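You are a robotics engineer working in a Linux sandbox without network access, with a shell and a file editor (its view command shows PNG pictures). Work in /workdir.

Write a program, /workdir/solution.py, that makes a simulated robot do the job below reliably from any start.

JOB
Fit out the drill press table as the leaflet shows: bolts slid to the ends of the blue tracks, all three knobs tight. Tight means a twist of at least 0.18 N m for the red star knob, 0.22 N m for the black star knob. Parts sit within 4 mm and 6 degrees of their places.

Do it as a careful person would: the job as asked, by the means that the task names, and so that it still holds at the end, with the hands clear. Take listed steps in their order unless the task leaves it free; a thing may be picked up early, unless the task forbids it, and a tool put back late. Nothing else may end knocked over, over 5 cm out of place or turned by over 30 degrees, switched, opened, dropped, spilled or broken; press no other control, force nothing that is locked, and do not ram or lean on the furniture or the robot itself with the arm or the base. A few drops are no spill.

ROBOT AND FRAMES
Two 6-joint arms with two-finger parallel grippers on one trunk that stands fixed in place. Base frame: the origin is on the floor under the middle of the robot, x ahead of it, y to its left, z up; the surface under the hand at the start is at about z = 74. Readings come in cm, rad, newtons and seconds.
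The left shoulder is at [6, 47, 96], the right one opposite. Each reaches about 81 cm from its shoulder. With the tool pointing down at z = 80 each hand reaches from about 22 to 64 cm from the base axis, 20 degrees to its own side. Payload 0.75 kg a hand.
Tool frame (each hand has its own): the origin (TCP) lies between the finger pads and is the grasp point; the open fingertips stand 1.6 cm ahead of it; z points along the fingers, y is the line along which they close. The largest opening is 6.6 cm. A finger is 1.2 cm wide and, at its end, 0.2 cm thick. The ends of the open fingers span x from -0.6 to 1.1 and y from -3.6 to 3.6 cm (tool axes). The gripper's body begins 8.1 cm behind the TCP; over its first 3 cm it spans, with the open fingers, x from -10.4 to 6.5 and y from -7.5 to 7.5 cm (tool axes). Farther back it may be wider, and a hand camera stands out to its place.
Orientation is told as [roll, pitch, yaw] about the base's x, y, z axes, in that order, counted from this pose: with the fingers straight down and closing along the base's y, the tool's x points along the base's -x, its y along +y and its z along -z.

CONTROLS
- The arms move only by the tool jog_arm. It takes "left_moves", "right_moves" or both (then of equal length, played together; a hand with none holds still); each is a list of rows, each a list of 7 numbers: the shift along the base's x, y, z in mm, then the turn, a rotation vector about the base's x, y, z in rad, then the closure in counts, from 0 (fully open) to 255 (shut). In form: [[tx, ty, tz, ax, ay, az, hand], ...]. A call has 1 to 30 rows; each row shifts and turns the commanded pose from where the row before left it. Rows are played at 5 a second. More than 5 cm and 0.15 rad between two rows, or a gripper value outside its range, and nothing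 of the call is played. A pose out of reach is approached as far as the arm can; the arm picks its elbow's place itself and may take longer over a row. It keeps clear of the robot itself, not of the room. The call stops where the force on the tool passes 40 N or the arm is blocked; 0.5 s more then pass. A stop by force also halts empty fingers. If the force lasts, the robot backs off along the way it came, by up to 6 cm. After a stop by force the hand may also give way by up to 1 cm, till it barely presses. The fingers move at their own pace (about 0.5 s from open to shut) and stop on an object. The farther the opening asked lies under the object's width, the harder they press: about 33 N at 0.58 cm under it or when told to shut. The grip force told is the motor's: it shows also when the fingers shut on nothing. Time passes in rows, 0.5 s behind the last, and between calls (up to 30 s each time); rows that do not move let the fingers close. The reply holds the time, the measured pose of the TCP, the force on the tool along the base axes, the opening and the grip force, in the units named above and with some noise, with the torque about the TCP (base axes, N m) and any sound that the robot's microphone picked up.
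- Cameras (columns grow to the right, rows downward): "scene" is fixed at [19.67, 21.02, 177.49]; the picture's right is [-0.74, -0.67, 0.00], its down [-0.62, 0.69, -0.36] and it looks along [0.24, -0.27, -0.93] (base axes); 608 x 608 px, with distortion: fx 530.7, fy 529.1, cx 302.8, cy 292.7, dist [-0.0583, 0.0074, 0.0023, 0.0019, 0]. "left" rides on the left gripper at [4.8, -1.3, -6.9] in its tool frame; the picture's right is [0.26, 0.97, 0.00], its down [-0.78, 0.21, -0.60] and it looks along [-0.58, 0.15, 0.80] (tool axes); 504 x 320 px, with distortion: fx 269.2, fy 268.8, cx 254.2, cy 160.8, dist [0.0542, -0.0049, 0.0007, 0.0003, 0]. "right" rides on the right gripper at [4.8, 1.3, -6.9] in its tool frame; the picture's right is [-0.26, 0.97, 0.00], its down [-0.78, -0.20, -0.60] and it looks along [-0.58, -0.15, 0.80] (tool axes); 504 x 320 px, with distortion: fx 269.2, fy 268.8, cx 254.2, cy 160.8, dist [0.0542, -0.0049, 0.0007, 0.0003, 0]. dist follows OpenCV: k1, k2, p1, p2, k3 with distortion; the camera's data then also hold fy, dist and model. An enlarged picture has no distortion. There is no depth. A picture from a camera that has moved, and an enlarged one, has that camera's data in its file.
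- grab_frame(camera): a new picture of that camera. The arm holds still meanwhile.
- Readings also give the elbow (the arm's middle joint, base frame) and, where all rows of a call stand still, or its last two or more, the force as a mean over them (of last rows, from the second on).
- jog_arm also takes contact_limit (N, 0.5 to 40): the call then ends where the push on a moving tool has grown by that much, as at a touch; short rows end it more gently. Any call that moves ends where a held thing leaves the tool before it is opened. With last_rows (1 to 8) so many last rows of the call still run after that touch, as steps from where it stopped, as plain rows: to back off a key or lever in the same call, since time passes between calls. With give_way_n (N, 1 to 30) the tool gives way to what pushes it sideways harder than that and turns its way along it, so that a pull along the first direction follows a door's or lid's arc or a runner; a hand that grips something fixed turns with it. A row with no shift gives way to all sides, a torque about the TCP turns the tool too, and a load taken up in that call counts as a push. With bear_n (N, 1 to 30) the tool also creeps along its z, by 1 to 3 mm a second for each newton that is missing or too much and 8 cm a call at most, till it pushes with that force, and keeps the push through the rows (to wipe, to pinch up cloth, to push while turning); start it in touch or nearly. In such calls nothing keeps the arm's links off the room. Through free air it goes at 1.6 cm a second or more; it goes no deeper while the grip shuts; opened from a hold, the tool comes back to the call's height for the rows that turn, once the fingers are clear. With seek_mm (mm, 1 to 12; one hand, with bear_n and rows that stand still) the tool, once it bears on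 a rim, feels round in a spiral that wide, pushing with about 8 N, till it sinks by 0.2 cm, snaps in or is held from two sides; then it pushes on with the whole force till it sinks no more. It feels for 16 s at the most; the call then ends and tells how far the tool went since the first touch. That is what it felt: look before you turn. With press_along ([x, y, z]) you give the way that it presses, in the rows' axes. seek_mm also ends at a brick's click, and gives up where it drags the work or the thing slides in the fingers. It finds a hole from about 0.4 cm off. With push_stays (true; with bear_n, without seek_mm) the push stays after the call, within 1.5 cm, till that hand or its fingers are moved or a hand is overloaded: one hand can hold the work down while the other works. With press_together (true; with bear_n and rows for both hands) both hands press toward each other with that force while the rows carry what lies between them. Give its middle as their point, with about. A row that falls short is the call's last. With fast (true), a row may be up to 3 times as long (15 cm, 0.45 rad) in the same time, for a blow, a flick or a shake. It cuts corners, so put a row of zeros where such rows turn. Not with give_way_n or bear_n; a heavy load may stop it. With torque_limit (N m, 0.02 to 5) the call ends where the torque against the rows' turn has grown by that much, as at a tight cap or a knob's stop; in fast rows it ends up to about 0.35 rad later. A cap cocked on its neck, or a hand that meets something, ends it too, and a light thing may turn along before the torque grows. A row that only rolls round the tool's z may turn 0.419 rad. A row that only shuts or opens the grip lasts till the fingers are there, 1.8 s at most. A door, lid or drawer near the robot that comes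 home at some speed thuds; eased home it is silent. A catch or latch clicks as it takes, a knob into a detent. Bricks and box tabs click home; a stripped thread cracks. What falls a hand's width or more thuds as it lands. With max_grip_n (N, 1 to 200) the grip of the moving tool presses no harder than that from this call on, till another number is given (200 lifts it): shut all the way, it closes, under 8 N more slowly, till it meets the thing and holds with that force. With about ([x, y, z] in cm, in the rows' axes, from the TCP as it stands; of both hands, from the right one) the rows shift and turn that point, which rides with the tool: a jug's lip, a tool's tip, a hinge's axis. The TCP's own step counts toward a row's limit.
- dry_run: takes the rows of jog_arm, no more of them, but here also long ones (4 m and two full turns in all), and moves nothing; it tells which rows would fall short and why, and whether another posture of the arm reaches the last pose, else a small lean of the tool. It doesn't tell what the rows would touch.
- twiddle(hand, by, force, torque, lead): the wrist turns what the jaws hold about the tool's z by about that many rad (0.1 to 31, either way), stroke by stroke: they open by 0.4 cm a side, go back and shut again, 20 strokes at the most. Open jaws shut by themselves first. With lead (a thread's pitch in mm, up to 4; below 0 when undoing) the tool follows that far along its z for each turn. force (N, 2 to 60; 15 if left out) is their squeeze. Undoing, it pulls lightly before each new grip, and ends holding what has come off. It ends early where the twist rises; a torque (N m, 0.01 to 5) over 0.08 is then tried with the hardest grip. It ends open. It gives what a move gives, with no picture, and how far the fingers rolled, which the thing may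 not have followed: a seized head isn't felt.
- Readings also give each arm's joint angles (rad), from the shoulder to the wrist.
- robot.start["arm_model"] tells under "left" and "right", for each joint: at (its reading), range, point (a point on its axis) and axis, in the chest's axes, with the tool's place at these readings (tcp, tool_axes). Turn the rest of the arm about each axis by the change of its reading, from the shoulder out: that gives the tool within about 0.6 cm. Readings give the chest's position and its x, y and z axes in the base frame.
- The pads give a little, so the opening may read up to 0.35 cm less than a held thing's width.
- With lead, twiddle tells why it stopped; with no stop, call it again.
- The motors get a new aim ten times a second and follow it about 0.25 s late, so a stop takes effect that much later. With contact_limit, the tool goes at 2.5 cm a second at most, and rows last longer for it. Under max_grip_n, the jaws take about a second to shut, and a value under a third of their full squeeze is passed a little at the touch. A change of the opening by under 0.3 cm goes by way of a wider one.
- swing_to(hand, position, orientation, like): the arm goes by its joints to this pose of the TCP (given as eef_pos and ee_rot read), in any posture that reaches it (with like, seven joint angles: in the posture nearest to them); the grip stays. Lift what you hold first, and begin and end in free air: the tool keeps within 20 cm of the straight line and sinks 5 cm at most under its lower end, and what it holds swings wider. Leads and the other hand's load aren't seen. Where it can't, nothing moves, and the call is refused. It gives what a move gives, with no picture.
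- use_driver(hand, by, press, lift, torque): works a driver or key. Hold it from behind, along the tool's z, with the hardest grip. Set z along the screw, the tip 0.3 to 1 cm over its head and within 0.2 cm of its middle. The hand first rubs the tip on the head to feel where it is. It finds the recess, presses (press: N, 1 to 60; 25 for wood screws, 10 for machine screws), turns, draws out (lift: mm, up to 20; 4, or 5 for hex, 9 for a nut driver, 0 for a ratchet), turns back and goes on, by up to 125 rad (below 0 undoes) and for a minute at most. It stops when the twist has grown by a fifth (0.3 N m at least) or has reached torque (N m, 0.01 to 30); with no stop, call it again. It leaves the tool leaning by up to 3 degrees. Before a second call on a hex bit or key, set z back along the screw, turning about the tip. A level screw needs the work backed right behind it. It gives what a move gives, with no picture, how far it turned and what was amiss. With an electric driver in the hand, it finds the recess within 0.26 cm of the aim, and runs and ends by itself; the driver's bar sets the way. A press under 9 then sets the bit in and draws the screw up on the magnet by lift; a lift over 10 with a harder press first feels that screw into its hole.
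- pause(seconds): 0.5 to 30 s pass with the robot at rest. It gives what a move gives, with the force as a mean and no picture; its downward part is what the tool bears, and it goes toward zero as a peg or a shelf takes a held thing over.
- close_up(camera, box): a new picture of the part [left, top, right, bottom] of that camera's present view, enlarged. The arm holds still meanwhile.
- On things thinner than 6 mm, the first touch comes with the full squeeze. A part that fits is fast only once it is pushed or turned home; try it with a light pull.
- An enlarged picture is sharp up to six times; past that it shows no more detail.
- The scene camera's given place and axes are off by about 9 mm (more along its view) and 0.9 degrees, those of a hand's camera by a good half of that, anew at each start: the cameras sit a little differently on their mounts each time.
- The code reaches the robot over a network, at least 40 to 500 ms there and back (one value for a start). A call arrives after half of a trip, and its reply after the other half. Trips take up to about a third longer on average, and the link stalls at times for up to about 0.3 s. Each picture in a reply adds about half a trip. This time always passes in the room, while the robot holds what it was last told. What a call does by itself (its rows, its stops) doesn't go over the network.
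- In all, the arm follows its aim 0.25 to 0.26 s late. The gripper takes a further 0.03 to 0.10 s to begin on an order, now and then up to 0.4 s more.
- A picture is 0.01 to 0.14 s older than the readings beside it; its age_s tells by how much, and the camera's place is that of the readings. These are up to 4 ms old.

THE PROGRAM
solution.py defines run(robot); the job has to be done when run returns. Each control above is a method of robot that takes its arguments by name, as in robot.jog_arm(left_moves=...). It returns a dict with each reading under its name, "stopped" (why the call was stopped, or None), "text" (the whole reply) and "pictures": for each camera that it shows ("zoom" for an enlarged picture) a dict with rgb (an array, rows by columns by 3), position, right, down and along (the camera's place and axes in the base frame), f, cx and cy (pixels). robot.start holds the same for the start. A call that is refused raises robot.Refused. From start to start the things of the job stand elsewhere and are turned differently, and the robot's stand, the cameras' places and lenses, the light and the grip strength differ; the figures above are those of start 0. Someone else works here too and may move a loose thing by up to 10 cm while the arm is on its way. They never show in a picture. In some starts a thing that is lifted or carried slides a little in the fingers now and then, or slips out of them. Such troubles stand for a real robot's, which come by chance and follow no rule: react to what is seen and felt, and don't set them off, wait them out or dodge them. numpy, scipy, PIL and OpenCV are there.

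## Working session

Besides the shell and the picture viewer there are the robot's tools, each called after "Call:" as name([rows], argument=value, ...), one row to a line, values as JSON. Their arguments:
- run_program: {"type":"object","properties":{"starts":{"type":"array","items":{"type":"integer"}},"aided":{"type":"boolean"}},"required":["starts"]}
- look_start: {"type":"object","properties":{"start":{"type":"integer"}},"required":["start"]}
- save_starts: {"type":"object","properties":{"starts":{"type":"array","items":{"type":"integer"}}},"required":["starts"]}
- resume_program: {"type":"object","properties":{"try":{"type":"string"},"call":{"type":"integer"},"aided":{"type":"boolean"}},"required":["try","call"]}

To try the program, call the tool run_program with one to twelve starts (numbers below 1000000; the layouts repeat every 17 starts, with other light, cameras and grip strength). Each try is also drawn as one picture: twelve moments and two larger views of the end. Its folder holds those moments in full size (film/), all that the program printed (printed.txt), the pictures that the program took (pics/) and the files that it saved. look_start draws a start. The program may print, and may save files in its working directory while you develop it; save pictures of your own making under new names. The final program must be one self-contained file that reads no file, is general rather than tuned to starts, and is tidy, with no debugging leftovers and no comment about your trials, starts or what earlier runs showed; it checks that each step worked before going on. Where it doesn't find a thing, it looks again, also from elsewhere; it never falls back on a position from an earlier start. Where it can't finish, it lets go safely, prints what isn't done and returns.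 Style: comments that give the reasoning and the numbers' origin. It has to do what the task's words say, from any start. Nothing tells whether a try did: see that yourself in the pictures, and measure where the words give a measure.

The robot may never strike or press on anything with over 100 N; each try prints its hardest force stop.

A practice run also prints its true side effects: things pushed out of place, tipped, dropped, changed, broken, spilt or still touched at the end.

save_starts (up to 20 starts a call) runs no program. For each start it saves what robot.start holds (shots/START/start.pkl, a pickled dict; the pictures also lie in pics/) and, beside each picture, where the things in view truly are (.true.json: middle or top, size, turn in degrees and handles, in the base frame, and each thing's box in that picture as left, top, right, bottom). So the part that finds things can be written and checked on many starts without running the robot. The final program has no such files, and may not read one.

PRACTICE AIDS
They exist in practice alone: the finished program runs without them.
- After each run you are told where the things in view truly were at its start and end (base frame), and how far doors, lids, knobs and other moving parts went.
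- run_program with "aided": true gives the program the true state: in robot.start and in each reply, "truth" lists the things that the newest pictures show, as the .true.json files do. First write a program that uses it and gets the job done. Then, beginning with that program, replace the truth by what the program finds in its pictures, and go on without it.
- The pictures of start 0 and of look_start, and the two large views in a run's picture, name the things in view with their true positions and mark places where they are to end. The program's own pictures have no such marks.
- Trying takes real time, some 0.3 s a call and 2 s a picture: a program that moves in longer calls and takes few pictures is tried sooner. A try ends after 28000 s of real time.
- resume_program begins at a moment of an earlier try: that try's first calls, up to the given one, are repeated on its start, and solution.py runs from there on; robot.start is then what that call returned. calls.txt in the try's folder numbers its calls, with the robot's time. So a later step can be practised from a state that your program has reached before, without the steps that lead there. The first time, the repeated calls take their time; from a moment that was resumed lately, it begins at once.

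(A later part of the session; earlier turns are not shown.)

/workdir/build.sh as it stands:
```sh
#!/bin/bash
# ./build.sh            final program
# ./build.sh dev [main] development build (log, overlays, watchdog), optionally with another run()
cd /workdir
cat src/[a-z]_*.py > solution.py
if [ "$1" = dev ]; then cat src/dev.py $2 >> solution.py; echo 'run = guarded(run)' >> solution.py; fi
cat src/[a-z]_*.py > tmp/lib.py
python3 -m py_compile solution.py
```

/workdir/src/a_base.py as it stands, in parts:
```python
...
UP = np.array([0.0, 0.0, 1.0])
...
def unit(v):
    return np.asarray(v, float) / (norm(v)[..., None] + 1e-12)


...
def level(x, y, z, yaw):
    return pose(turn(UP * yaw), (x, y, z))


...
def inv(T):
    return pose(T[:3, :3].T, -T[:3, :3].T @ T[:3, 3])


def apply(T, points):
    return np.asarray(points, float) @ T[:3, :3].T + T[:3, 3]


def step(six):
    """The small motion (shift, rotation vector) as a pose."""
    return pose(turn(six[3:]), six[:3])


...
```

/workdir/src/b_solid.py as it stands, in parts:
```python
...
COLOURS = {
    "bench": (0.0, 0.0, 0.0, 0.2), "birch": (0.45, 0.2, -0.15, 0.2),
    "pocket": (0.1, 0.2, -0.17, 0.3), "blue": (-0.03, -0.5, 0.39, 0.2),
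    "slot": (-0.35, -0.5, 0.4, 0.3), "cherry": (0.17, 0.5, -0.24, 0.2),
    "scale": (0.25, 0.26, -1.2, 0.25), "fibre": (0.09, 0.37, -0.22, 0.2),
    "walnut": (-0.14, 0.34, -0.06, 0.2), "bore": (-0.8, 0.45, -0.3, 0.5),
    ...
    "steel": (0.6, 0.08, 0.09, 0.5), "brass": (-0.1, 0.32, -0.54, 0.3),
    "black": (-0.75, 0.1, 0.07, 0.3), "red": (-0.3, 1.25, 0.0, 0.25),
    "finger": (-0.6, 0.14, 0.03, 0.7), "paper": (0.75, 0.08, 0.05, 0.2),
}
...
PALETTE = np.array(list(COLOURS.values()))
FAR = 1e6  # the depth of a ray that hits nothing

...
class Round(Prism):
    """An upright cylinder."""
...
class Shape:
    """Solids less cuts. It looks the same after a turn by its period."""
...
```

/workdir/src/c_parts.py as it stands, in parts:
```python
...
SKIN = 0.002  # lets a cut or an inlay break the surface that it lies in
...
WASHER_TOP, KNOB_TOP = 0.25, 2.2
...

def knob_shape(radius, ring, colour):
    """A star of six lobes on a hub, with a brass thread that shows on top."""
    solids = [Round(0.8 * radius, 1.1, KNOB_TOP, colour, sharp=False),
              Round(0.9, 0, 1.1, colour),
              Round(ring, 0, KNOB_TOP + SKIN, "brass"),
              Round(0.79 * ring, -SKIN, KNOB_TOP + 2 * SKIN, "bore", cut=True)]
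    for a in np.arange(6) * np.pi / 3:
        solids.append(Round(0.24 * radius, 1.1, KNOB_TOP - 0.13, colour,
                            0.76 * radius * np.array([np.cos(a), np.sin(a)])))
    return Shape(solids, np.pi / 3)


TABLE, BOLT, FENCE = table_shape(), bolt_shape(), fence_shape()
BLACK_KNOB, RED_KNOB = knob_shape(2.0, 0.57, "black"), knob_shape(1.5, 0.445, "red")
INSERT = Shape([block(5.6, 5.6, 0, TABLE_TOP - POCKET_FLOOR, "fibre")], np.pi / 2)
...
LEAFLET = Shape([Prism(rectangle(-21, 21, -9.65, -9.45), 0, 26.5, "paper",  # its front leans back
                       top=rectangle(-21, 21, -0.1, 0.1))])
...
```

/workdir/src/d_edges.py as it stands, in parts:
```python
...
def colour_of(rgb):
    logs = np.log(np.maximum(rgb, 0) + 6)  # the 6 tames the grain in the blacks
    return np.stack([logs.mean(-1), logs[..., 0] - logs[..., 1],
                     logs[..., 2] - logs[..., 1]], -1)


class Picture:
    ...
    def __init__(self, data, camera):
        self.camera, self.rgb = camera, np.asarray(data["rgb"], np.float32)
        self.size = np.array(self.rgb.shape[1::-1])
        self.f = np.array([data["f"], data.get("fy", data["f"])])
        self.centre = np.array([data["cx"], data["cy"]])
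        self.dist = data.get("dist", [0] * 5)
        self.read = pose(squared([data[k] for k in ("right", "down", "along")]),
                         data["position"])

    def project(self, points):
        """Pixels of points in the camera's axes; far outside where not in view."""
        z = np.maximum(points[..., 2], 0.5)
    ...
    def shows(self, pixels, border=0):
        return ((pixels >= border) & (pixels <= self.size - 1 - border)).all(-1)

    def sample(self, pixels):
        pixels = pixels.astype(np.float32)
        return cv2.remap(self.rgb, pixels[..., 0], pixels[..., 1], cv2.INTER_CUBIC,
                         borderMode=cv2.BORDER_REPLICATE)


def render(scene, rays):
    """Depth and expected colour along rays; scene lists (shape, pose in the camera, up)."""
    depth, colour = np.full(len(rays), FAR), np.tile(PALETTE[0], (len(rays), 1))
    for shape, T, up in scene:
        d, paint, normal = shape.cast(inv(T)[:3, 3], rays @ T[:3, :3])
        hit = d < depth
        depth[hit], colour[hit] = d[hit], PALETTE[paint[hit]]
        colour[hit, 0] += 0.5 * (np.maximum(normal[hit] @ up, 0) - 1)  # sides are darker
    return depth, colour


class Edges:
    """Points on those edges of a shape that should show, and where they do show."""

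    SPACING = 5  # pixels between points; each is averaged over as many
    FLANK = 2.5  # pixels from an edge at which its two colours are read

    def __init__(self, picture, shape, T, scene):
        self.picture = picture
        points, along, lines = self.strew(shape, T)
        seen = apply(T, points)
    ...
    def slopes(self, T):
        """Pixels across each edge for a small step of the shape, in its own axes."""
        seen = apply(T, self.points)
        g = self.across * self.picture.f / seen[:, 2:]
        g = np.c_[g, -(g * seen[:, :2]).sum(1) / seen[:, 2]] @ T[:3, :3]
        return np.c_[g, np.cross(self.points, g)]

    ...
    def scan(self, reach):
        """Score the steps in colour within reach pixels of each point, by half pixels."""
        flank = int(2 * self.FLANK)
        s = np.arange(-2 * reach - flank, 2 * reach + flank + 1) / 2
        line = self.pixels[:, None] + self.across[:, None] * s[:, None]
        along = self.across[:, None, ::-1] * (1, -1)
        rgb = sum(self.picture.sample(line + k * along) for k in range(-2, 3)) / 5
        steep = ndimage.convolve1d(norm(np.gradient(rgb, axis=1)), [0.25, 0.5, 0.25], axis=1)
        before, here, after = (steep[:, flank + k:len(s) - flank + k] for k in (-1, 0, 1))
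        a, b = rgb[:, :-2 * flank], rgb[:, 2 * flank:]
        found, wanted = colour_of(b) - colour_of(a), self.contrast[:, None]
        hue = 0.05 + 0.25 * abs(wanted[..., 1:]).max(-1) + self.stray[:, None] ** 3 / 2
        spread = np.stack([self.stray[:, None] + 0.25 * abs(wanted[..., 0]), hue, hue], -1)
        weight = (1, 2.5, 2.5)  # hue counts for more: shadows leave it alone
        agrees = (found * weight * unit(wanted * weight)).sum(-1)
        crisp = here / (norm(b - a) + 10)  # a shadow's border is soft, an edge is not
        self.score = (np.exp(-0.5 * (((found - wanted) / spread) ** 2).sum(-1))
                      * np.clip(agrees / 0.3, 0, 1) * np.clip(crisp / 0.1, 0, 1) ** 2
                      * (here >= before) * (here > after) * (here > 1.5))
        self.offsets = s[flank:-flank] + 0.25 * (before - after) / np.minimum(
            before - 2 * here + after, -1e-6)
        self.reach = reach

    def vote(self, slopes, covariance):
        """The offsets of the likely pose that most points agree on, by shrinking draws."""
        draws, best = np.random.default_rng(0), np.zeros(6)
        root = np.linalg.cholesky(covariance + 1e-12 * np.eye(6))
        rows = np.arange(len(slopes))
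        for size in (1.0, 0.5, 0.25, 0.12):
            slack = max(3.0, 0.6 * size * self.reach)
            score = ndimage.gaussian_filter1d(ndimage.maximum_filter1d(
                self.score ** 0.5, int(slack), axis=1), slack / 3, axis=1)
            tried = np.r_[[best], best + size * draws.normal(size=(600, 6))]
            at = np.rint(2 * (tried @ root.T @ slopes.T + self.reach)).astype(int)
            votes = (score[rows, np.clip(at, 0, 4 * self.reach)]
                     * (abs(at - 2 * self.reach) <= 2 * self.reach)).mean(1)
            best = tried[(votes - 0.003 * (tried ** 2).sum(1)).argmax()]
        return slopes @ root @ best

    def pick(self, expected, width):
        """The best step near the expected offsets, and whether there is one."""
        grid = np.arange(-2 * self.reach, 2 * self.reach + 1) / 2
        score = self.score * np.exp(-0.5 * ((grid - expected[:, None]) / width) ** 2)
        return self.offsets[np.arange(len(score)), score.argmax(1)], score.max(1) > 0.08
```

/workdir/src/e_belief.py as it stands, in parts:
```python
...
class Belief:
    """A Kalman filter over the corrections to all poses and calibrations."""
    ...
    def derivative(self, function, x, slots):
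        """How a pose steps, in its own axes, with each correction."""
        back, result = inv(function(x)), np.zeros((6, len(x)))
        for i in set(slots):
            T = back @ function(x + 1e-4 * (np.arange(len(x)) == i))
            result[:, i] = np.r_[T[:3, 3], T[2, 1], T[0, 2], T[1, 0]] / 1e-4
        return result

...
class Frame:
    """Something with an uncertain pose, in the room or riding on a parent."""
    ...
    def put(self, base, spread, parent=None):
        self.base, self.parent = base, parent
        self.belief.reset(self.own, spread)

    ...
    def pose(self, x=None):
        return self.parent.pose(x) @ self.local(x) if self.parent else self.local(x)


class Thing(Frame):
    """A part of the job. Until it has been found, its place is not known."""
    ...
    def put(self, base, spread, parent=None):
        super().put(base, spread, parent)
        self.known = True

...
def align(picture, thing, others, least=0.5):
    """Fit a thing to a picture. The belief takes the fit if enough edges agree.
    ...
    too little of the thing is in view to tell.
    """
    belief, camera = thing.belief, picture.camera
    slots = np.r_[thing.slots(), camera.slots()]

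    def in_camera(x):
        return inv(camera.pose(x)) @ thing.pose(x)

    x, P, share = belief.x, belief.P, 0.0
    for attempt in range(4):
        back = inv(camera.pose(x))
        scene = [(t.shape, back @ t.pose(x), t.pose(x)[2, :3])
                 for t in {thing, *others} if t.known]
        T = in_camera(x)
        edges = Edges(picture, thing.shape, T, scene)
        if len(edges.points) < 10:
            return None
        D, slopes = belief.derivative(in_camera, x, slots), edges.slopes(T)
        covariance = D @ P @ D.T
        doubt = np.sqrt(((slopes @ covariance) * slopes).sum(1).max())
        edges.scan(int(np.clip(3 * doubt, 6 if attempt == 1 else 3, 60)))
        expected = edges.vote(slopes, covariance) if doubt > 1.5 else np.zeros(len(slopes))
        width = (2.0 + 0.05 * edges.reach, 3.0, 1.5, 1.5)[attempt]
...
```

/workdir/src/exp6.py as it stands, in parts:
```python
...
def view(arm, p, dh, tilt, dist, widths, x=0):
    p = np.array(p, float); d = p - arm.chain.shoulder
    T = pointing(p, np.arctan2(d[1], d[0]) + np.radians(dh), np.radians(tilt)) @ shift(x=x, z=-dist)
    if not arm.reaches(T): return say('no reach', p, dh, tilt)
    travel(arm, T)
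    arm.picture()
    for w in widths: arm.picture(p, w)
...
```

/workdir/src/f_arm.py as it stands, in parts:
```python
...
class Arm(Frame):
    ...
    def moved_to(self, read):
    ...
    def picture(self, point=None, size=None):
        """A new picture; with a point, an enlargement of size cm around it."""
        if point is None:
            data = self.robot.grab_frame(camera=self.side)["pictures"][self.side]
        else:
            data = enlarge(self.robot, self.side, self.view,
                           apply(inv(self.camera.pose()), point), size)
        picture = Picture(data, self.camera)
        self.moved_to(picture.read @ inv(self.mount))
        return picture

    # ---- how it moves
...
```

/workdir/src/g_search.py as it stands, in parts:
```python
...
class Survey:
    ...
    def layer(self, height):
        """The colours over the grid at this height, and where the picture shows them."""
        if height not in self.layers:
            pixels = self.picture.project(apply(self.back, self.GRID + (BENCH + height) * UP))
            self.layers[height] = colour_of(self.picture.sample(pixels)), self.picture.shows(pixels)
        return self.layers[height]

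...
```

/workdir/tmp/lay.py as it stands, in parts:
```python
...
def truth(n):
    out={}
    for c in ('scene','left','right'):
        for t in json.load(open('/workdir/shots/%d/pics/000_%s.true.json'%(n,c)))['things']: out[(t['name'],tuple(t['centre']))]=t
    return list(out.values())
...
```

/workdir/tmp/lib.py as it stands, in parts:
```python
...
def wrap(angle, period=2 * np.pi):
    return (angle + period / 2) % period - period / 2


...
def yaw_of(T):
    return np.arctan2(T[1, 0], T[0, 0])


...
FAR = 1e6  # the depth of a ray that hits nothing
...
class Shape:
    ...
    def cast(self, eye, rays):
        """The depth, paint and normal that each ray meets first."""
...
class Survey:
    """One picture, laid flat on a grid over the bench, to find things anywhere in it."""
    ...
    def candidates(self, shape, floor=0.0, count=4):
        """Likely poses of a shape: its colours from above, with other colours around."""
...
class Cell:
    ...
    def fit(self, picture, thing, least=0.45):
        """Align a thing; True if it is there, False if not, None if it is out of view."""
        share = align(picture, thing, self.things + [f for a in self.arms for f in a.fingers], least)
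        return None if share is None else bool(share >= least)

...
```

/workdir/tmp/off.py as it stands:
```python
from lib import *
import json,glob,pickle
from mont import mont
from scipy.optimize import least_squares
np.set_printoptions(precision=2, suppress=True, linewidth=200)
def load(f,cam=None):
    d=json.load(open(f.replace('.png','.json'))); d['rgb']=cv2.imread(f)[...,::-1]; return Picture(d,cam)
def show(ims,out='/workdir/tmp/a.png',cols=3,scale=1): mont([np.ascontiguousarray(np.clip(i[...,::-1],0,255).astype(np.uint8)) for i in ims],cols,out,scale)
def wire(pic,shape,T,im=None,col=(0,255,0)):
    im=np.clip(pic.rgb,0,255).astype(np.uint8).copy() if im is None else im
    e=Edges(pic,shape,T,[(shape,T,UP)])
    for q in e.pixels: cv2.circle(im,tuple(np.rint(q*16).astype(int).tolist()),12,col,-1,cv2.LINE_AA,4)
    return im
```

View /workdir/tmp/a.png

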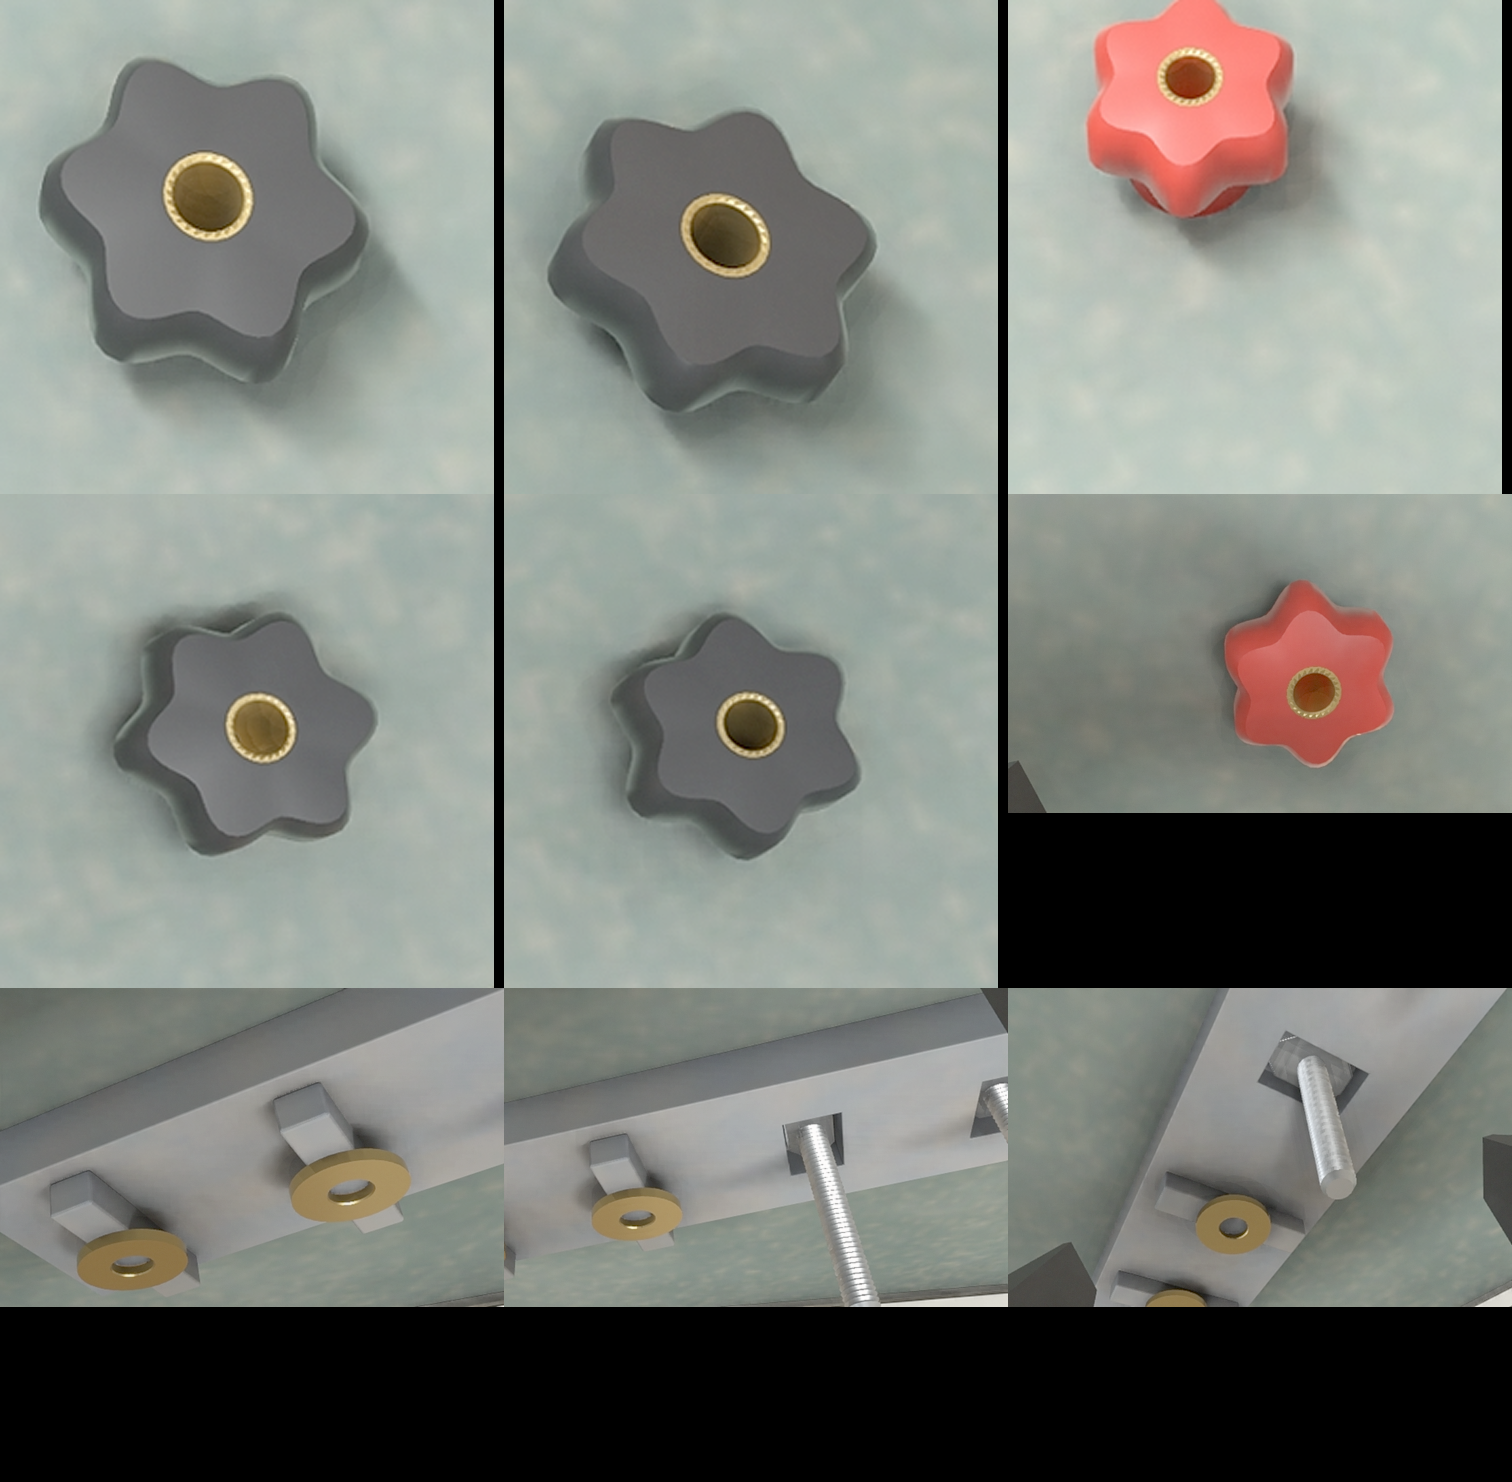

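```bash
cd /workdir; cat tmp/fit.py; cat tmp/parts3.py | head -50; cat tmp/mock.py; cat tmp/lay.py
```

```text
from off import *
def lines_of(shape,T): return [l for s in shape.solids if s.sharp for l in s.edges(inv(T)[:3,3])]
def locate(e,lines):
    out=[]
    for p,n in zip(e.points,e.lines):
        l=lines[n]; d=np.diff(l,axis=0); f=np.clip(((p-l[:-1])*d).sum(1)/(d*d).sum(1),0,1); i=norm(l[:-1]+d*f[:,None]-p).argmin(); out.append((n,i,f[i]))
    return out
def fit(build,p,sp,views,nposes,reaches=(12,8,5,3,3),psig=(.3,.3,.3,.03,.03,.03),X0=None):
    """views: (picture, pose index, function(six)->[(key, T in camera)]); build(p)->{key:shape}"""
    p0=p=np.array(p,float); X=np.zeros((nposes,6)) if X0 is None else X0.copy(); sp=np.array(sp,float)
    for reach in reaches:
        sh=build(p); rows=[]; rhs=[]; W=[]; ims=[]; res=[]
        dsh=[build(p+1e-3*(np.arange(len(p))==k)) for k in range(len(p))]
        for pic,ix,fn in views:
            items=fn(X[ix]); scene=[(sh[k],T,UP) for k,T in items]; im=np.clip(pic.rgb,0,255).astype(np.uint8).copy()
            for j,(k,T) in enumerate(items):
                if k.startswith('_'): continue
                e=Edges(pic,sh[k],T,scene)
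                if len(e.points)<3: continue
                r=reach if pic.f[0]>400 else max(3,reach//2)
                e.scan(r); off,ok=e.pick(np.zeros(len(e.points)),r*.7)
                loc=locate(e,lines_of(sh[k],T)); J=np.zeros((len(off),len(p)+6*nposes))
                for m in range(len(p)):
                    L=lines_of(dsh[m][k],T); L0=lines_of(sh[k],T)
                    pt=lambda L:np.array([L[n][i]*(1-f)+L[n][i+1]*f for n,i,f in loc])
                    J[:,m]=((pic.project(apply(T,pt(L)))-pic.project(apply(T,pt(L0))))*e.across).sum(1)/1e-3
                for m in range(6): J[:,len(p)+6*ix+m]=(e.moved(fn(X[ix]+1e-4*np.eye(6)[m])[j][1])-e.moved(T))/1e-4
                cnt=np.bincount(e.lines,ok)[e.lines]; sig=np.hypot(.25,.01*pic.f[0]/e.depth)
                rows.append(J); rhs.append(off); W.append(np.c_[ok*np.minimum(1,4/(cnt+1e-6))/sig**2,np.maximum(2*sig,r/6)]); res.append((off*e.depth/pic.f[0])[ok])
                for q,o in zip(e.pixels,ok&(abs(off)<2*sig+.3)): cv2.circle(im,tuple(np.rint(q*16).astype(int).tolist()),13,(0,255,0) if o else (255,0,255),-1,cv2.LINE_AA,4)
            ims.append(im)
        J,b,W=np.concatenate(rows),np.concatenate(rhs),np.concatenate(W); pr=1/np.r_[sp,np.tile(psig,nposes)]**2; cur=np.r_[p-p0,X.ravel()]; d=np.zeros(J.shape[1])
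        for it in range(8):
            w=W[:,0]/(1+((b-J@d)/(W[:,1]*(3 if it<2 else 1)))**2); A=J.T@(J*w[:,None])+np.diag(pr); d=np.linalg.solve(A,J.T@(w*b)-pr*cur)
        p=p+d[:len(p)]; X+=d[len(p):].reshape(-1,6)
    np.set_printoptions(precision=3)
    print('p',p,'\n+-',np.sqrt(np.diag(np.linalg.inv(A)))[:len(p)],'median res mm %.3f'%(10*np.median(abs(np.concatenate(res)))))
    return p,X,ims
from parts import *
vs=views_of('006_start7',[(2,2),(5,6),(8,10),(12,13)],'left',{**tab,'a':(FENCE,level(46.3,20.2,74,d(-170)))},'a')
def fence(p): return {'a':Shape([block(28,p[9],0,p[0],'cherry'),block(p[1],2*SKIN,p[2],p[3],'scale',(0,-p[9]/2)),Round(p[4],p[0],p[8],'steel',(p[6],0))]+[Round(p[5],-SKIN,p[0]+SKIN,'bore',(x*p[7],p[10]),cut=True) for x in(-1,1)])}
ims=go('fence',fence,[3.6,27.2,2.0,3.3,.3,.44,2.5,9.5,5.55,4,0],[.3,1,.3,.3,.1,.02,.1,.2,.3,.1,.1],vs,reaches=(12,8,5,3))
z=lambda n,x,y:cv2.resize(cv2.imread('../runs/006_start7/pics/%03d_zoom.png'%n)[y-40:y+40,x-63:x+63,::-1],None,fx=4,fy=4,interpolation=cv2.INTER_CUBIC)
show(ims[1:]+[z(10,213,97),z(13,200,102),z(6,165,195)])
"""Kinematic mock robot: checks row limits and reach, no physics. Pictures are the start's."""
import pickle,json,numpy as np,sys
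sys.path.insert(0,'/workdir/tmp')
from lib import Chain,pose,squared,turn,turn_of,norm,inv,JOINTS,SAG,FRICTION,DOWN,TICK,Rotation,Picture
class Mock:
    class Refused(Exception): pass
    def __init__(s,n):
        s.start=pickle.load(open('/workdir/shots/%d/start.pkl'%n,'rb'))
        s.truth=json.load(open('/workdir/shots/%d/pics/000_scene.true.json'%n))['things']; s.start['truth']=s.truth
        ch=pose(squared(s.start['chest axes']),s.start['chest position']); s.t=0; s.calls=0
        s.a={}
        for k in ('left','right'):
            c=Chain(s.start['arm_model'][k],ch); q=np.array(s.start[k+'_joint angles'])[JOINTS]
            s.a[k]=dict(c=c,q=q,T=c.forward(q+SAG)[0],g=0,m=inv(c.forward(q)[0])@Picture(s.start['pictures'][k],None).read)
    def reply(s):
        s.calls+=1
        if s.calls>20000: raise KeyboardInterrupt('too many calls')
        r=dict(t=s.t,stopped=None,text='',truth=s.truth)
        for k,a in s.a.items():
            q=np.round(a['q']/TICK)*TICK; T=a['c'].forward(q)[0]
            r[k+'_eef_pos']=T[:3,3]; r[k+'_ee_rot']=Rotation.from_matrix(T[:3,:3]@DOWN).as_euler('xyz'); r[k+'_finger_gap']=6.6*(1-a['g']/255)
            r[k+'_force']=[0,0,0]; r[k+'_torque']=[0,0,0]; r[k+'_gripper_force']=0; r[k+'_joint angles']=list(np.insert(q,2,0))
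        return r
    def jog_arm(s,left_moves=None,right_moves=None,**kw):
        for k,rows in (('left',left_moves),('right',right_moves)):
            if not rows: continue
            a=s.a[k]; assert 1<=len(rows)<=30
            for r in rows:
                assert np.isfinite(r).all() and norm(np.array(r[:3]))<=50 and norm(np.array(r[3:6]))<=0.15 and 0<=r[6]<=255,r
                a['T']=pose(turn(r[3:6])@a['T'][:3,:3],a['T'][:3,3]+np.array(r[:3])/10); a['g']=r[6]
                c=a['c'].inverse(a['T']); assert norm(a['c'].forward(c)[0][:3,3]-a['T'][:3,3])<0.3,('out of reach',k,a['T'][:3,3])
                a['q']=np.clip(a['q'],c-SAG*1.2-FRICTION*.9,c-SAG*1.2+FRICTION*.9); s.t+=0.2
                assert a['c'].forward(a['q'])[0][2,3]>73.5,'in the bench'
        s.t+=0.7; return s.reply()
    def pic(s,k):
        p=dict(s.start['pictures'][k])
        if k in s.a:
            a=s.a[k]; T=a['c'].forward(np.round(a['q']/TICK)*TICK)[0]@a['m']; p.update(right=T[:3,0],down=T[:3,1],along=T[:3,2],position=T[:3,3])
        s.t+=0.2; s.calls+=1; return p
    def grab_frame(s,camera): return dict(text='',pictures={camera:s.pic(camera)})
    def close_up(s,camera,box): return dict(text='',pictures={'zoom':s.pic(camera)})
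    def swing_to(s,hand,position,orientation,like=None):
        a=s.a[hand]; a['T']=pose(Rotation.from_euler('xyz',orientation).as_matrix()@DOWN,position); a['q']=a['c'].inverse(a['T']); return s.reply()
    def pause(s,seconds): s.t+=seconds; return s.reply()
    def twiddle(s,hand,**kw): s.a[hand]['g']=0; return s.reply()
from off import *
def truth(n):
    out={}
    for c in ('scene','left','right'):
        for t in json.load(open('/workdir/shots/%d/pics/000_%s.true.json'%(n,c)))['things']: out[(t['name'],tuple(t['centre']))]=t
    return list(out.values())
def px(p): p=np.asarray(p,float); return np.rint(np.stack([(70-p[...,1])*3.2,(88-p[...,0])*3.2],-1)).astype(np.int32)
def canvas(n):
    im=np.full((240,450,3),255,np.uint8)
    for s in (47,-47):
        for r in (59.5,70): cv2.circle(im,tuple(px([6,s]).tolist()),int(r*3.2),(200,200,200),1)
    for t in truth(n):
        T=level(*t['centre'],np.radians(t['yaw'])); a,b=t['size'][0]/2,t['size'][1]/2
        col=(255,0,0) if 'red' in t['name'] else (0,0,0) if 'black' in t['name'] else (150,100,0)
        cv2.polylines(im,[px(apply(T,np.c_[rectangle(-a,a,-b,b),np.zeros(4)]))],True,col,1)
        if 'table' in t['name']:
            for x in (-9.5,9.5): cv2.polylines(im,[px(apply(T,[[x,-9.5,0],[x,7,0]]))],False,(0,0,255),2)
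    cv2.putText(im,str(n),(3,16),0,.6,(0,0,0)); return im
if __name__=='__main__':
    show([canvas(n) for n in range(17)],cols=4)
    for n in range(17): print(n,[(t['centre'],t['size'],t['yaw'],t['tilt']) for t in truth(n) if 'leaf' in t['name']],set(t['name'] for t in truth(n))-set(t['name'] for t in truth(7)))
```

```bash
cd /workdir; python3 - <<'E'
import re
p='src/d_edges.py'; s=open(p).read()
s=s.replace('''                         data["position"])

    def project''','''                         data["position"])
        self.covered = np.zeros((1, 1), bool)  # a coarse mask of what stands before the lens

    def project''')
s=s.replace('''    def sample(self, pixels):
        pixels = pixels.astype(np.float32)
''','''    def cover(self, things):
        """Mark the pixels that these things hide, and a margin for their models' errors."""
        pixels = (np.indices((63, 40)).T.reshape(-1, 2) + 0.5) * self.size / (63, 40)
        rays = np.c_[(pixels - self.centre) / self.f, np.ones(len(pixels))]
        rays[:, :2] -= (self.project(rays) - pixels) / self.f  # undoes the distortion
        depth = render(staged(things, self.camera), rays)[0].reshape(40, 63)
        self.covered = ndimage.binary_dilation(depth < FAR, iterations=2)

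    def clear(self, pixels):
        cells = np.clip(pixels / self.size, 0, 0.999)[..., ::-1] * self.covered.shape
        return self.shows(pixels) & ~self.covered[tuple(np.moveaxis(cells.astype(int), -1, 0))]

    def sample(self, pixels):
        pixels = pixels.astype(np.float32)
''')
s=s.replace('''def render(scene, rays):
    """Depth and expected colour along rays; scene lists (shape, pose in the camera, up)."""
''','''def staged(things, camera, x=None):
    """A scene for a camera: each known thing's shape, its pose in the camera and its up."""
    back = inv(camera.pose(x))
    return [(t.shape, back @ t.pose(x), t.pose(x)[2, :3]) for t in things if t.known]


def render(scene, rays):
    """Depth and expected colour along rays."""
''')
s=s.replace('''class Edges:
''','''def likeliest(score, covariance, count):
    """The step that scores best for its likelihood, by draws that close in on it."""
    draws, best = np.random.default_rng(0), np.zeros(6)
    root = np.linalg.cholesky(covariance + 1e-12 * np.eye(6))
    for size in (1.0, 0.5, 0.25, 0.12):
        tried = np.r_[[best], best + size * draws.normal(size=(count, 6))]
        best = tried[(score(tried @ root.T, size) - 0.003 * (tried ** 2).sum(1)).argmax()]
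    return root @ best


class Patch:
    """The colours that a shape and its surroundings should show, at points strewn over it."""

    WEIGHT = np.array([1, 2.5, 2.5])  # hue counts for more: shadows leave it alone

    def __init__(self, picture, shape, T, scene):
        self.picture, self.T = picture, T
        border = np.array([1, 1, 0]) * (0.5 + 0.1 * shape.radius)
        seen = apply(T, np.random.default_rng(0).uniform(
            shape.low - border, shape.high + border, (500, 3)))
        rays = seen / np.maximum(seen[:, 2:], 0.5)
        depth = shape.cast(inv(T)[:3, 3], rays @ T[:3, :3])[0][:, None]
        self.points = apply(inv(T), np.where(depth < FAR, rays * depth, seen))
        self.colours = render(scene, rays)[1][:, :3] * self.WEIGHT

    def likeness(self, steps, size=None):
        """How the picture correlates with them after each step; less if little is in view."""
        moved = self.points @ Rotation.from_rotvec(steps[:, 3:]).as_matrix().transpose(0, 2, 1)
        pixels = self.picture.project(apply(self.T, moved + steps[:, None, :3]))
        clear = self.picture.clear(pixels)[..., None]
        a, b = ((c - (c * clear).sum(1, keepdims=True) / (clear.sum(1, keepdims=True) + 1e-6))
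                * clear for c in (colour_of(self.picture.sample(pixels)) * self.WEIGHT,
                                  self.colours))
        return ((a * b).sum((1, 2)) / np.sqrt((a * a).sum((1, 2)) * (b * b).sum((1, 2)) + 1e-6)
                * np.minimum(1, clear.mean((1, 2)) / 0.4))


class Edges:
''')
s=s.replace('''        weight = (1, 2.5, 2.5)  # hue counts for more: shadows leave it alone
        agrees = (found * weight * unit(wanted * weight)).sum(-1)
''','''        agrees = (found * Patch.WEIGHT * unit(wanted * Patch.WEIGHT)).sum(-1)
''')
a=s.index('    def vote('); b=s.index('    def pick(')
s=s[:a]+'''    def vote(self, slopes, covariance):
        """The offsets of the likely pose that most points agree on."""
        def votes(steps, size):
            slack = max(3.0, 0.6 * size * self.reach)
            score = ndimage.gaussian_filter1d(ndimage.maximum_filter1d(
                self.score ** 0.5, int(slack), axis=1), slack / 3, axis=1)
            at = np.rint(2 * (steps @ slopes.T + self.reach)).astype(int)
            return (score[np.arange(len(slopes)), np.clip(at, 0, 4 * self.reach)]
                    * (abs(at - 2 * self.reach) <= 2 * self.reach)).mean(1)
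        return slopes @ likeliest(votes, covariance, 600)

'''+s[b:]
open(p,'w').write(s)

p='src/e_belief.py'; s=open(p).read()
a=s.index('    x, P, share = belief.x, belief.P, 0.0'); b=s.index('        edges = Edges(picture, thing.shape, T, scene)')
s=s[:a]+'''    things = [thing] + [t for t in others if t is not thing]
    x, P, share = belief.x, belief.P, 0.0
    # Edges are only found near their places. From farther off, the colours lead the way.
    T, D = in_camera(x), belief.derivative(in_camera, x, slots)
    covariance = D @ P @ D.T
    doubt = np.sqrt(np.diag(covariance) @ np.repeat([0.5, 0.5 * thing.shape.radius ** 2], 3))
    near = 0.05 + 0.025 * thing.shape.radius
    if doubt > 2 * near:
        patch = Patch(picture, thing.shape, T, staged(
            [t for t in things if t.parent is not camera.parent or not t.parent], camera))
        jump = likeliest(patch.likeness, covariance, 400)
        x = x + P @ D.T @ np.linalg.solve(covariance + 1e-12 * np.eye(6), jump)
        P = P * (near / doubt) ** 2
    for attempt in range(4):
        T, scene = in_camera(x), staged(things, camera, x)
'''+s[b:]
open(p,'w').write(s)

p='src/f_arm.py'; s=open(p).read()
s=s.replace('''        self.moved_to(picture.read @ inv(self.mount))
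''','''        self.moved_to(picture.read @ inv(self.mount))
        picture.cover(self.fingers)
''')
open(p,'w').write(s)
p='src/g_search.py'; s=open(p).read()
s=s.replace("self.picture.shows(pixels)","self.picture.clear(pixels)")
open(p,'w').write(s)
E
./build.sh; cat > tmp/knob.py <<'E'
from fit import *
import fit as F
from lay import truth
def cams(run,files):
    return [load('/workdir/runs/%s/pics/%03d_zoom.png'%(run,k)) for k in files]
def init(pic,shape):
    b=Belief(); pic.camera=Frame(b,pic.read); t=Thing(b,'k',shape)
    ray=pic.read[:3,:3]@np.r_[(pic.size/2-pic.centre)/pic.f,1]; o=pic.read[:3,3]; p=o+ray*(75.1-o[2])/ray[2]
    t.put(level(p[0],p[1],74,0),[.8,.8,.01,.001,.001,.5]); r=align(pic,t,[],0); print('%.2f'%r,end=' '); return t
if __name__=='__main__':
    P=cams('008_start15',(21,22))+cams('008_start7',(21,22))+cams('008_start9',(21,22))+cams('008_start1',(21,22))+cams('008_start2',(21,22))
    ims=[]
    for pic in P:
        t=init(pic,BLACK_KNOB); T=inv(pic.read)@t.pose(); print(Patch(pic,t.shape,T,[(t.shape,T,UP)]).likeness(np.zeros((1,6))))
        ims.append(wire(pic,t.shape,T)[154:454,154:454])
    show(ims,cols=5)
E
cd tmp; time python3 knob.py
```

```text
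0.45 [0.79]
0.55 [0.78]
0.59 [0.82]
0.61 [0.88]
0.07 [-0.01]
0.07 [-0.03]
0.22 [0.69]
0.35 [0.8]
0.51 [0.79]
0.28 [0.82]
real	0m12.036s
user	0m9.724s
sys	0m0.961s
```

View /workdir/tmp/a.png

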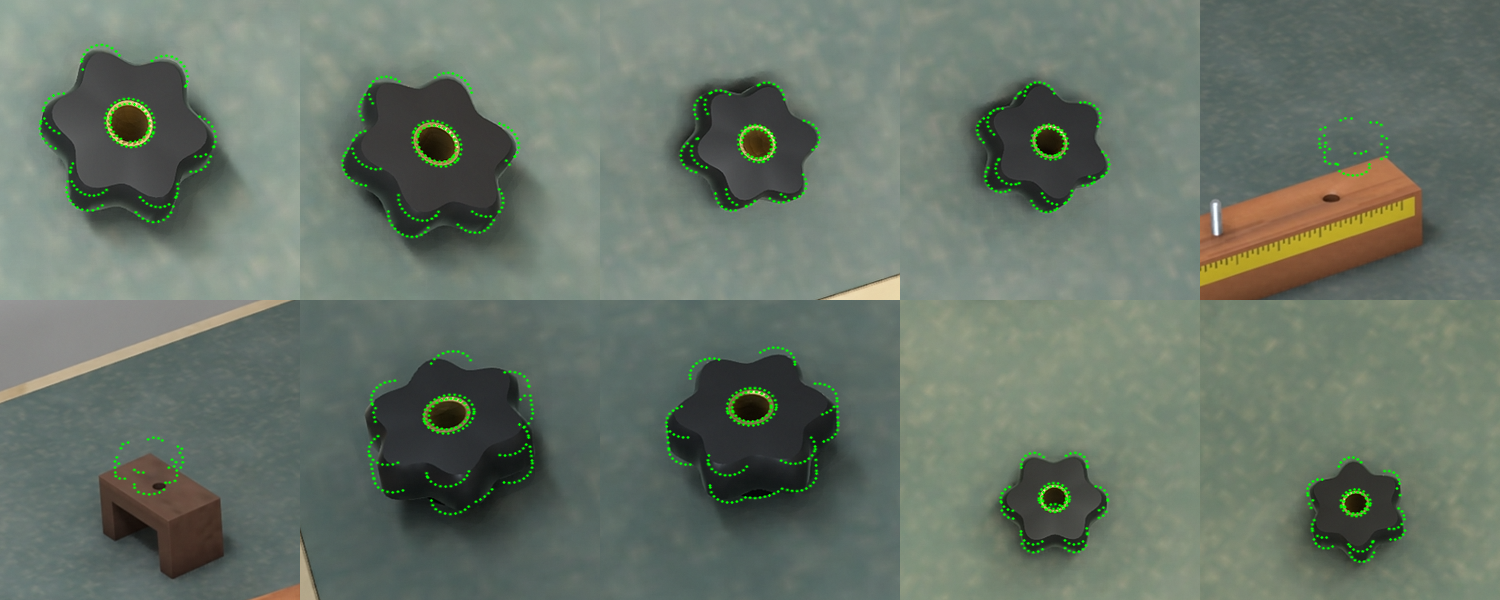

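```bash
cd /workdir; python3 - <<'E'
p='src/b_solid.py'; s=open(p).read()
s=s.replace('''    "black": (-0.75, 0.1, 0.07, 0.3), "red": (-0.3, 1.25, 0.0, 0.25),
''','''    "black": (-0.8, 0.1, 0.07, 0.3), "red": (-0.35, 1.25, 0.0, 0.25),
    "gold": (0.3, 0.3, -0.5, 0.35), "thread": (-0.8, 0.55, -0.65, 0.5),
''')
s=s.replace('''FAR = 1e6''','''# Side faces are darker than tops by this much; the rounded knobs show no such edge.
SHADE = np.array([0 if name in ("black", "red") else 0.5 for name in COLOURS])
FAR = 1e6''')
open(p,'w').write(s)
p='src/d_edges.py'; s=open(p).read()
s=s.replace('''colour[hit, 0] += 0.5 * (np.maximum(normal[hit] @ up, 0) - 1)  # sides are darker''','''colour[hit, 0] += SHADE[paint[hit]] * (np.maximum(normal[hit] @ up, 0) - 1)''')
open(p,'w').write(s)
p='src/c_parts.py'; s=open(p).read()
s=s.replace('''KNOB_TOP + SKIN, "brass"),
              Round(0.79 * ring, -SKIN, KNOB_TOP + 2 * SKIN, "bore", cut=True)]''','''KNOB_TOP + SKIN, "gold"),
              Round(0.79 * ring, -SKIN, KNOB_TOP + 2 * SKIN, "thread", cut=True)]''')
open(p,'w').write(s)
E
./build.sh; cat > tmp/knob2.py <<'E'
from knob import *
import sys
def build(colour):
    def b(p):
        R,z0,z1,lr,ring,bore,hub=p
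        s=[Round(0.76*R,1.1,2.2,colour,sharp=False),Round(hub,0,1.1,colour),Round(ring,0,2.2+SKIN,'gold'),Round(bore,-SKIN,2.2+2*SKIN,'thread',cut=True)]
        for a in np.arange(6)*np.pi/3: s.append(Round(lr,z0,z1,colour,(R-lr)*np.array([np.cos(a),np.sin(a)])))
        return {'a':Shape(s,np.pi/3)}
    return b
ims=[]
for colour,p0,P in (('black',[2,1.3,2.0,.45,.57,.45,.9],cams('008_start15',(21,22))+cams('008_start7',(21,22))+cams('008_start1',(21,22))+cams('008_start2',(21,))+cams('006_start7',(33,37))),
    ('red',[1.5,1.3,2.0,.34,.445,.35,.85],cams('008_start15',(29,))+cams('008_start7',(26,))+cams('008_start1',(23,))+cams('006_start7',(41,)))):
    views=[]
    for k,pic in enumerate(P):
        t=init(pic,build(colour)(p0)['a']); T=inv(pic.read)@t.pose()
        views.append((pic,k,lambda x,T=T:[('a',T@step(x))]))
    p,X,im=fit(build(colour),p0,[.03,.3,.3,.1,.05,.05,.1],views,len(views),reaches=(8,5,3,3),psig=(.5,.5,.5,.03,.03,.1))
    ims+=[i[i.shape[0]//2-150:i.shape[0]//2+150,i.shape[1]//2-150:i.shape[1]//2+150] for i in im]
show(ims,cols=5)
E
cd tmp; time python3 knob2.py
```

```text
0.81 0.76 0.79 0.86 0.50 0.71 0.81 0.62 0.07 p [1.979 1.118 1.857 0.496 0.537 0.435 0.915] 
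+- [0.004 0.005 0.006 0.002 0.001 0.001 0.009] median res mm 0.081
0.06 0.81 0.03 0.64 p [1.544 1.387 1.893 0.385 0.454 0.365 0.85 ] 
+- [0.007 0.019 0.018 0.005 0.003 0.003 0.1  ] median res mm 0.086
real	0m25.533s
user	0m24.857s
sys	0m1.067s
```

View /workdir/tmp/a.png

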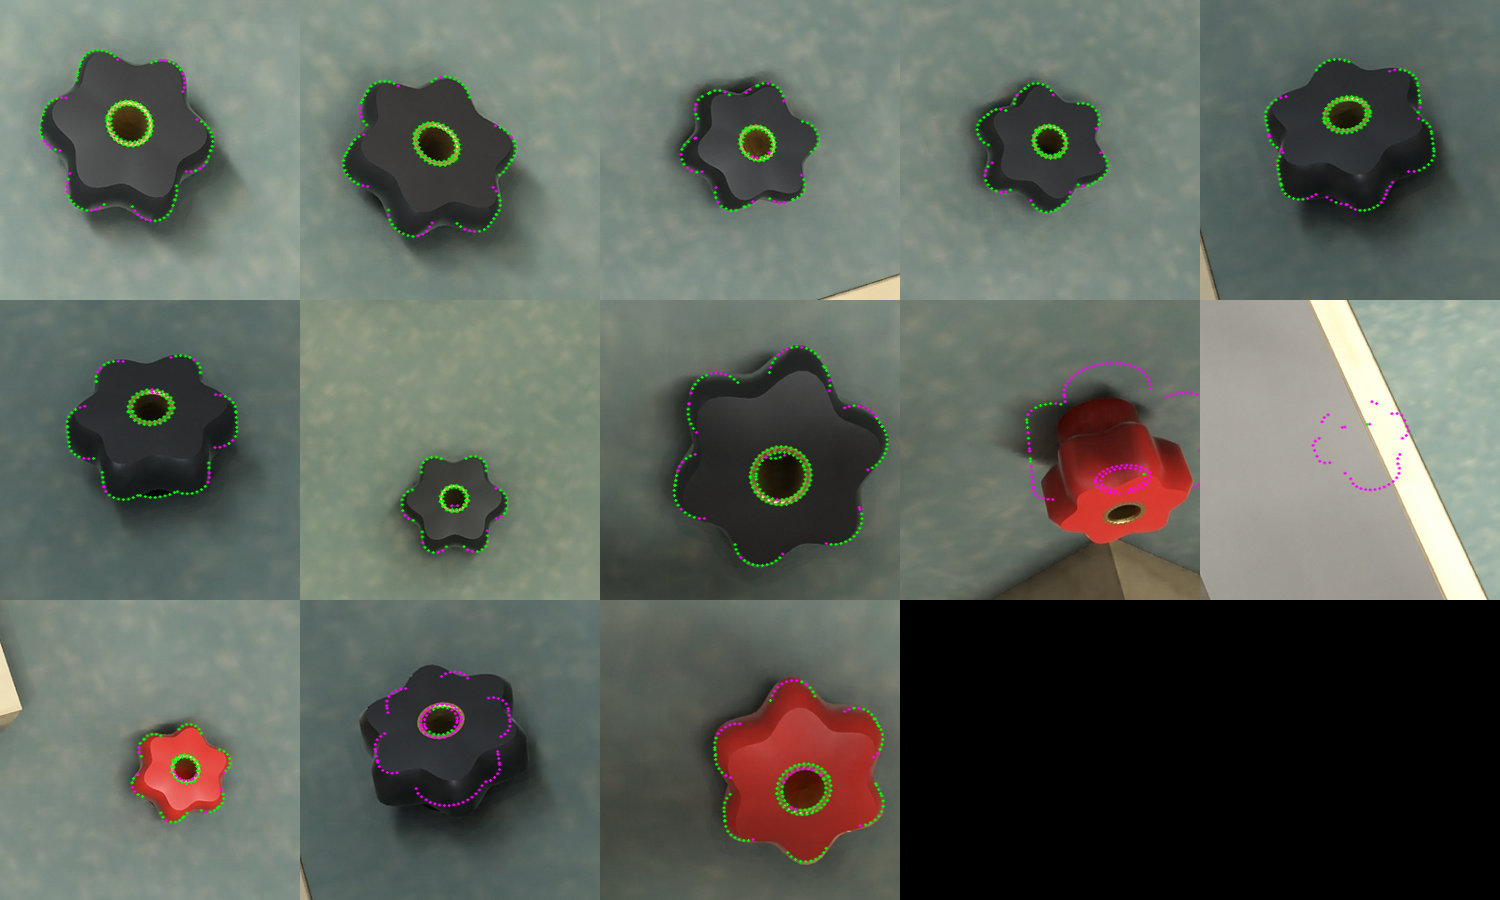

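```bash
cd /workdir; python3 - <<'E'
p='src/c_parts.py'; s=open(p).read()
a=s.index('def knob_shape'); b=s.index('TABLE, BOLT, FENCE =')
s=s[:a]+'''def knob_shape(radius, hub, ring, colour):
    """A star of six barrel-shaped lobes on a hub, with a brass thread that shows on top."""
    solids = [Round(0.76 * radius, 1.0, KNOB_TOP, colour, sharp=False),
              Round(hub, 0, 1.0, colour),
              Round(ring, 0, KNOB_TOP + SKIN, "gold"),
              Round(0.81 * ring, -SKIN, KNOB_TOP + 2 * SKIN, "thread", cut=True)]
    for a in np.arange(6) * np.pi / 3:
        solids.append(Round(radius / 4, 1.15, 1.87, colour,
                            0.75 * radius * np.array([np.cos(a), np.sin(a)])))
    return Shape(solids, np.pi / 3)


'''+s[b:]
s=s.replace('''BLACK_KNOB, RED_KNOB = knob_shape(2.0, 0.57, "black"), knob_shape(1.5, 0.445, "red")''','''BLACK_KNOB, RED_KNOB = knob_shape(2.0, 0.92, 0.543, "black"), knob_shape(1.5, 0.8, 0.44, "red")''')
open(p,'w').write(s)
E
./build.sh; cat > tmp/leaf.py <<'E'
from lay import *
import lib
ims=[]
for n in range(17):
    b=Belief(); pic=load('/workdir/shots/%d/pics/000_scene.png'%n); pic.camera=Frame(b,pic.read,[.9,.9,1.5,.016,.016,.016])
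    t=[x for x in truth(n) if 'leaf' in x['name']]
    S=Survey(pic); c=S.candidates(LEAFLET,count=40)
    c=[T for T in c if abs(wrap(yaw_of(T)+np.pi/2))<.6][:2]
    print(n,[(x['centre'],x['yaw']) for x in t],[(T[:2,3],round(np.degrees(yaw_of(T)))) for T in c])
E
cd tmp; time python3 leaf.py; python3 -c "
from lib import *
import pickle
s=pickle.load(open('../shots/7/start.pkl','rb')); print(s['arm_model']['left']['range'])"
```

```text
0 [] [(array([76.5,  2. ]), -91), (array([ 70.5, -24. ]), -110)]
1 [] [(array([91. , 57.5]), -94), (array([86., 50.]), -115)]
2 [] [(array([70.5,  9. ]), -94), (array([71. ,  1.5]), -93)]
3 [] [(array([76. , 15.5]), -93), (array([72. , -7.5]), -101)]
4 [] [(array([75.5, 18. ]), -84), (array([76. ,  8.5]), -82)]
5 [] [(array([74., -4.]), -93), (array([83.5, -3. ]), -88)]
6 [([76.1, 14.0, 87.3], -88.0)] [(array([71.5, 10. ]), -91), (array([ 69. , -18.5]), -96)]
7 [] [(array([76.5, -9.5]), -84), (array([ 73. , -33.5]), -96)]
8 [([74.3, 2.6, 87.3], -84.0)] [(array([70.5, -1. ]), -82), (array([ 63.5, -31.5]), -124)]
9 [] [(array([ 68.5, -40.5]), -122), (array([ 76.5, -17. ]), -67)]
10 [] [(array([78. ,  2.5]), -88), (array([78. , -5.5]), -84)]
11 [] [(array([79.5, -0.5]), -91), (array([79., -9.]), -91)]
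12 [] [(array([75.,  8.]), -84), (array([83.,  2.]), -62)]
13 [] [(array([81. , -1.5]), -82), (array([ 81., -10.]), -81)]
14 [] [(array([76., -5.]), -89), (array([ 75., -14.]), -93)]
15 [] [(array([ 56.5, -34. ]), -79), (array([ 76. , -12.5]), -93)]
16 [] [(array([77.5, -2. ]), -89), (array([89. ,  1.5]), -88)]
[[-3.05433, 3.05433], [-1.81514, 1.22173], [0.0, 0.0], [0.03491, 3.10669], [-3.05433, 3.05433], [-1.8326, 2.19911], [-3.05433, 3.05433]]
real	0m53.234s
user	0m51.782s
sys	0m0.430s
```

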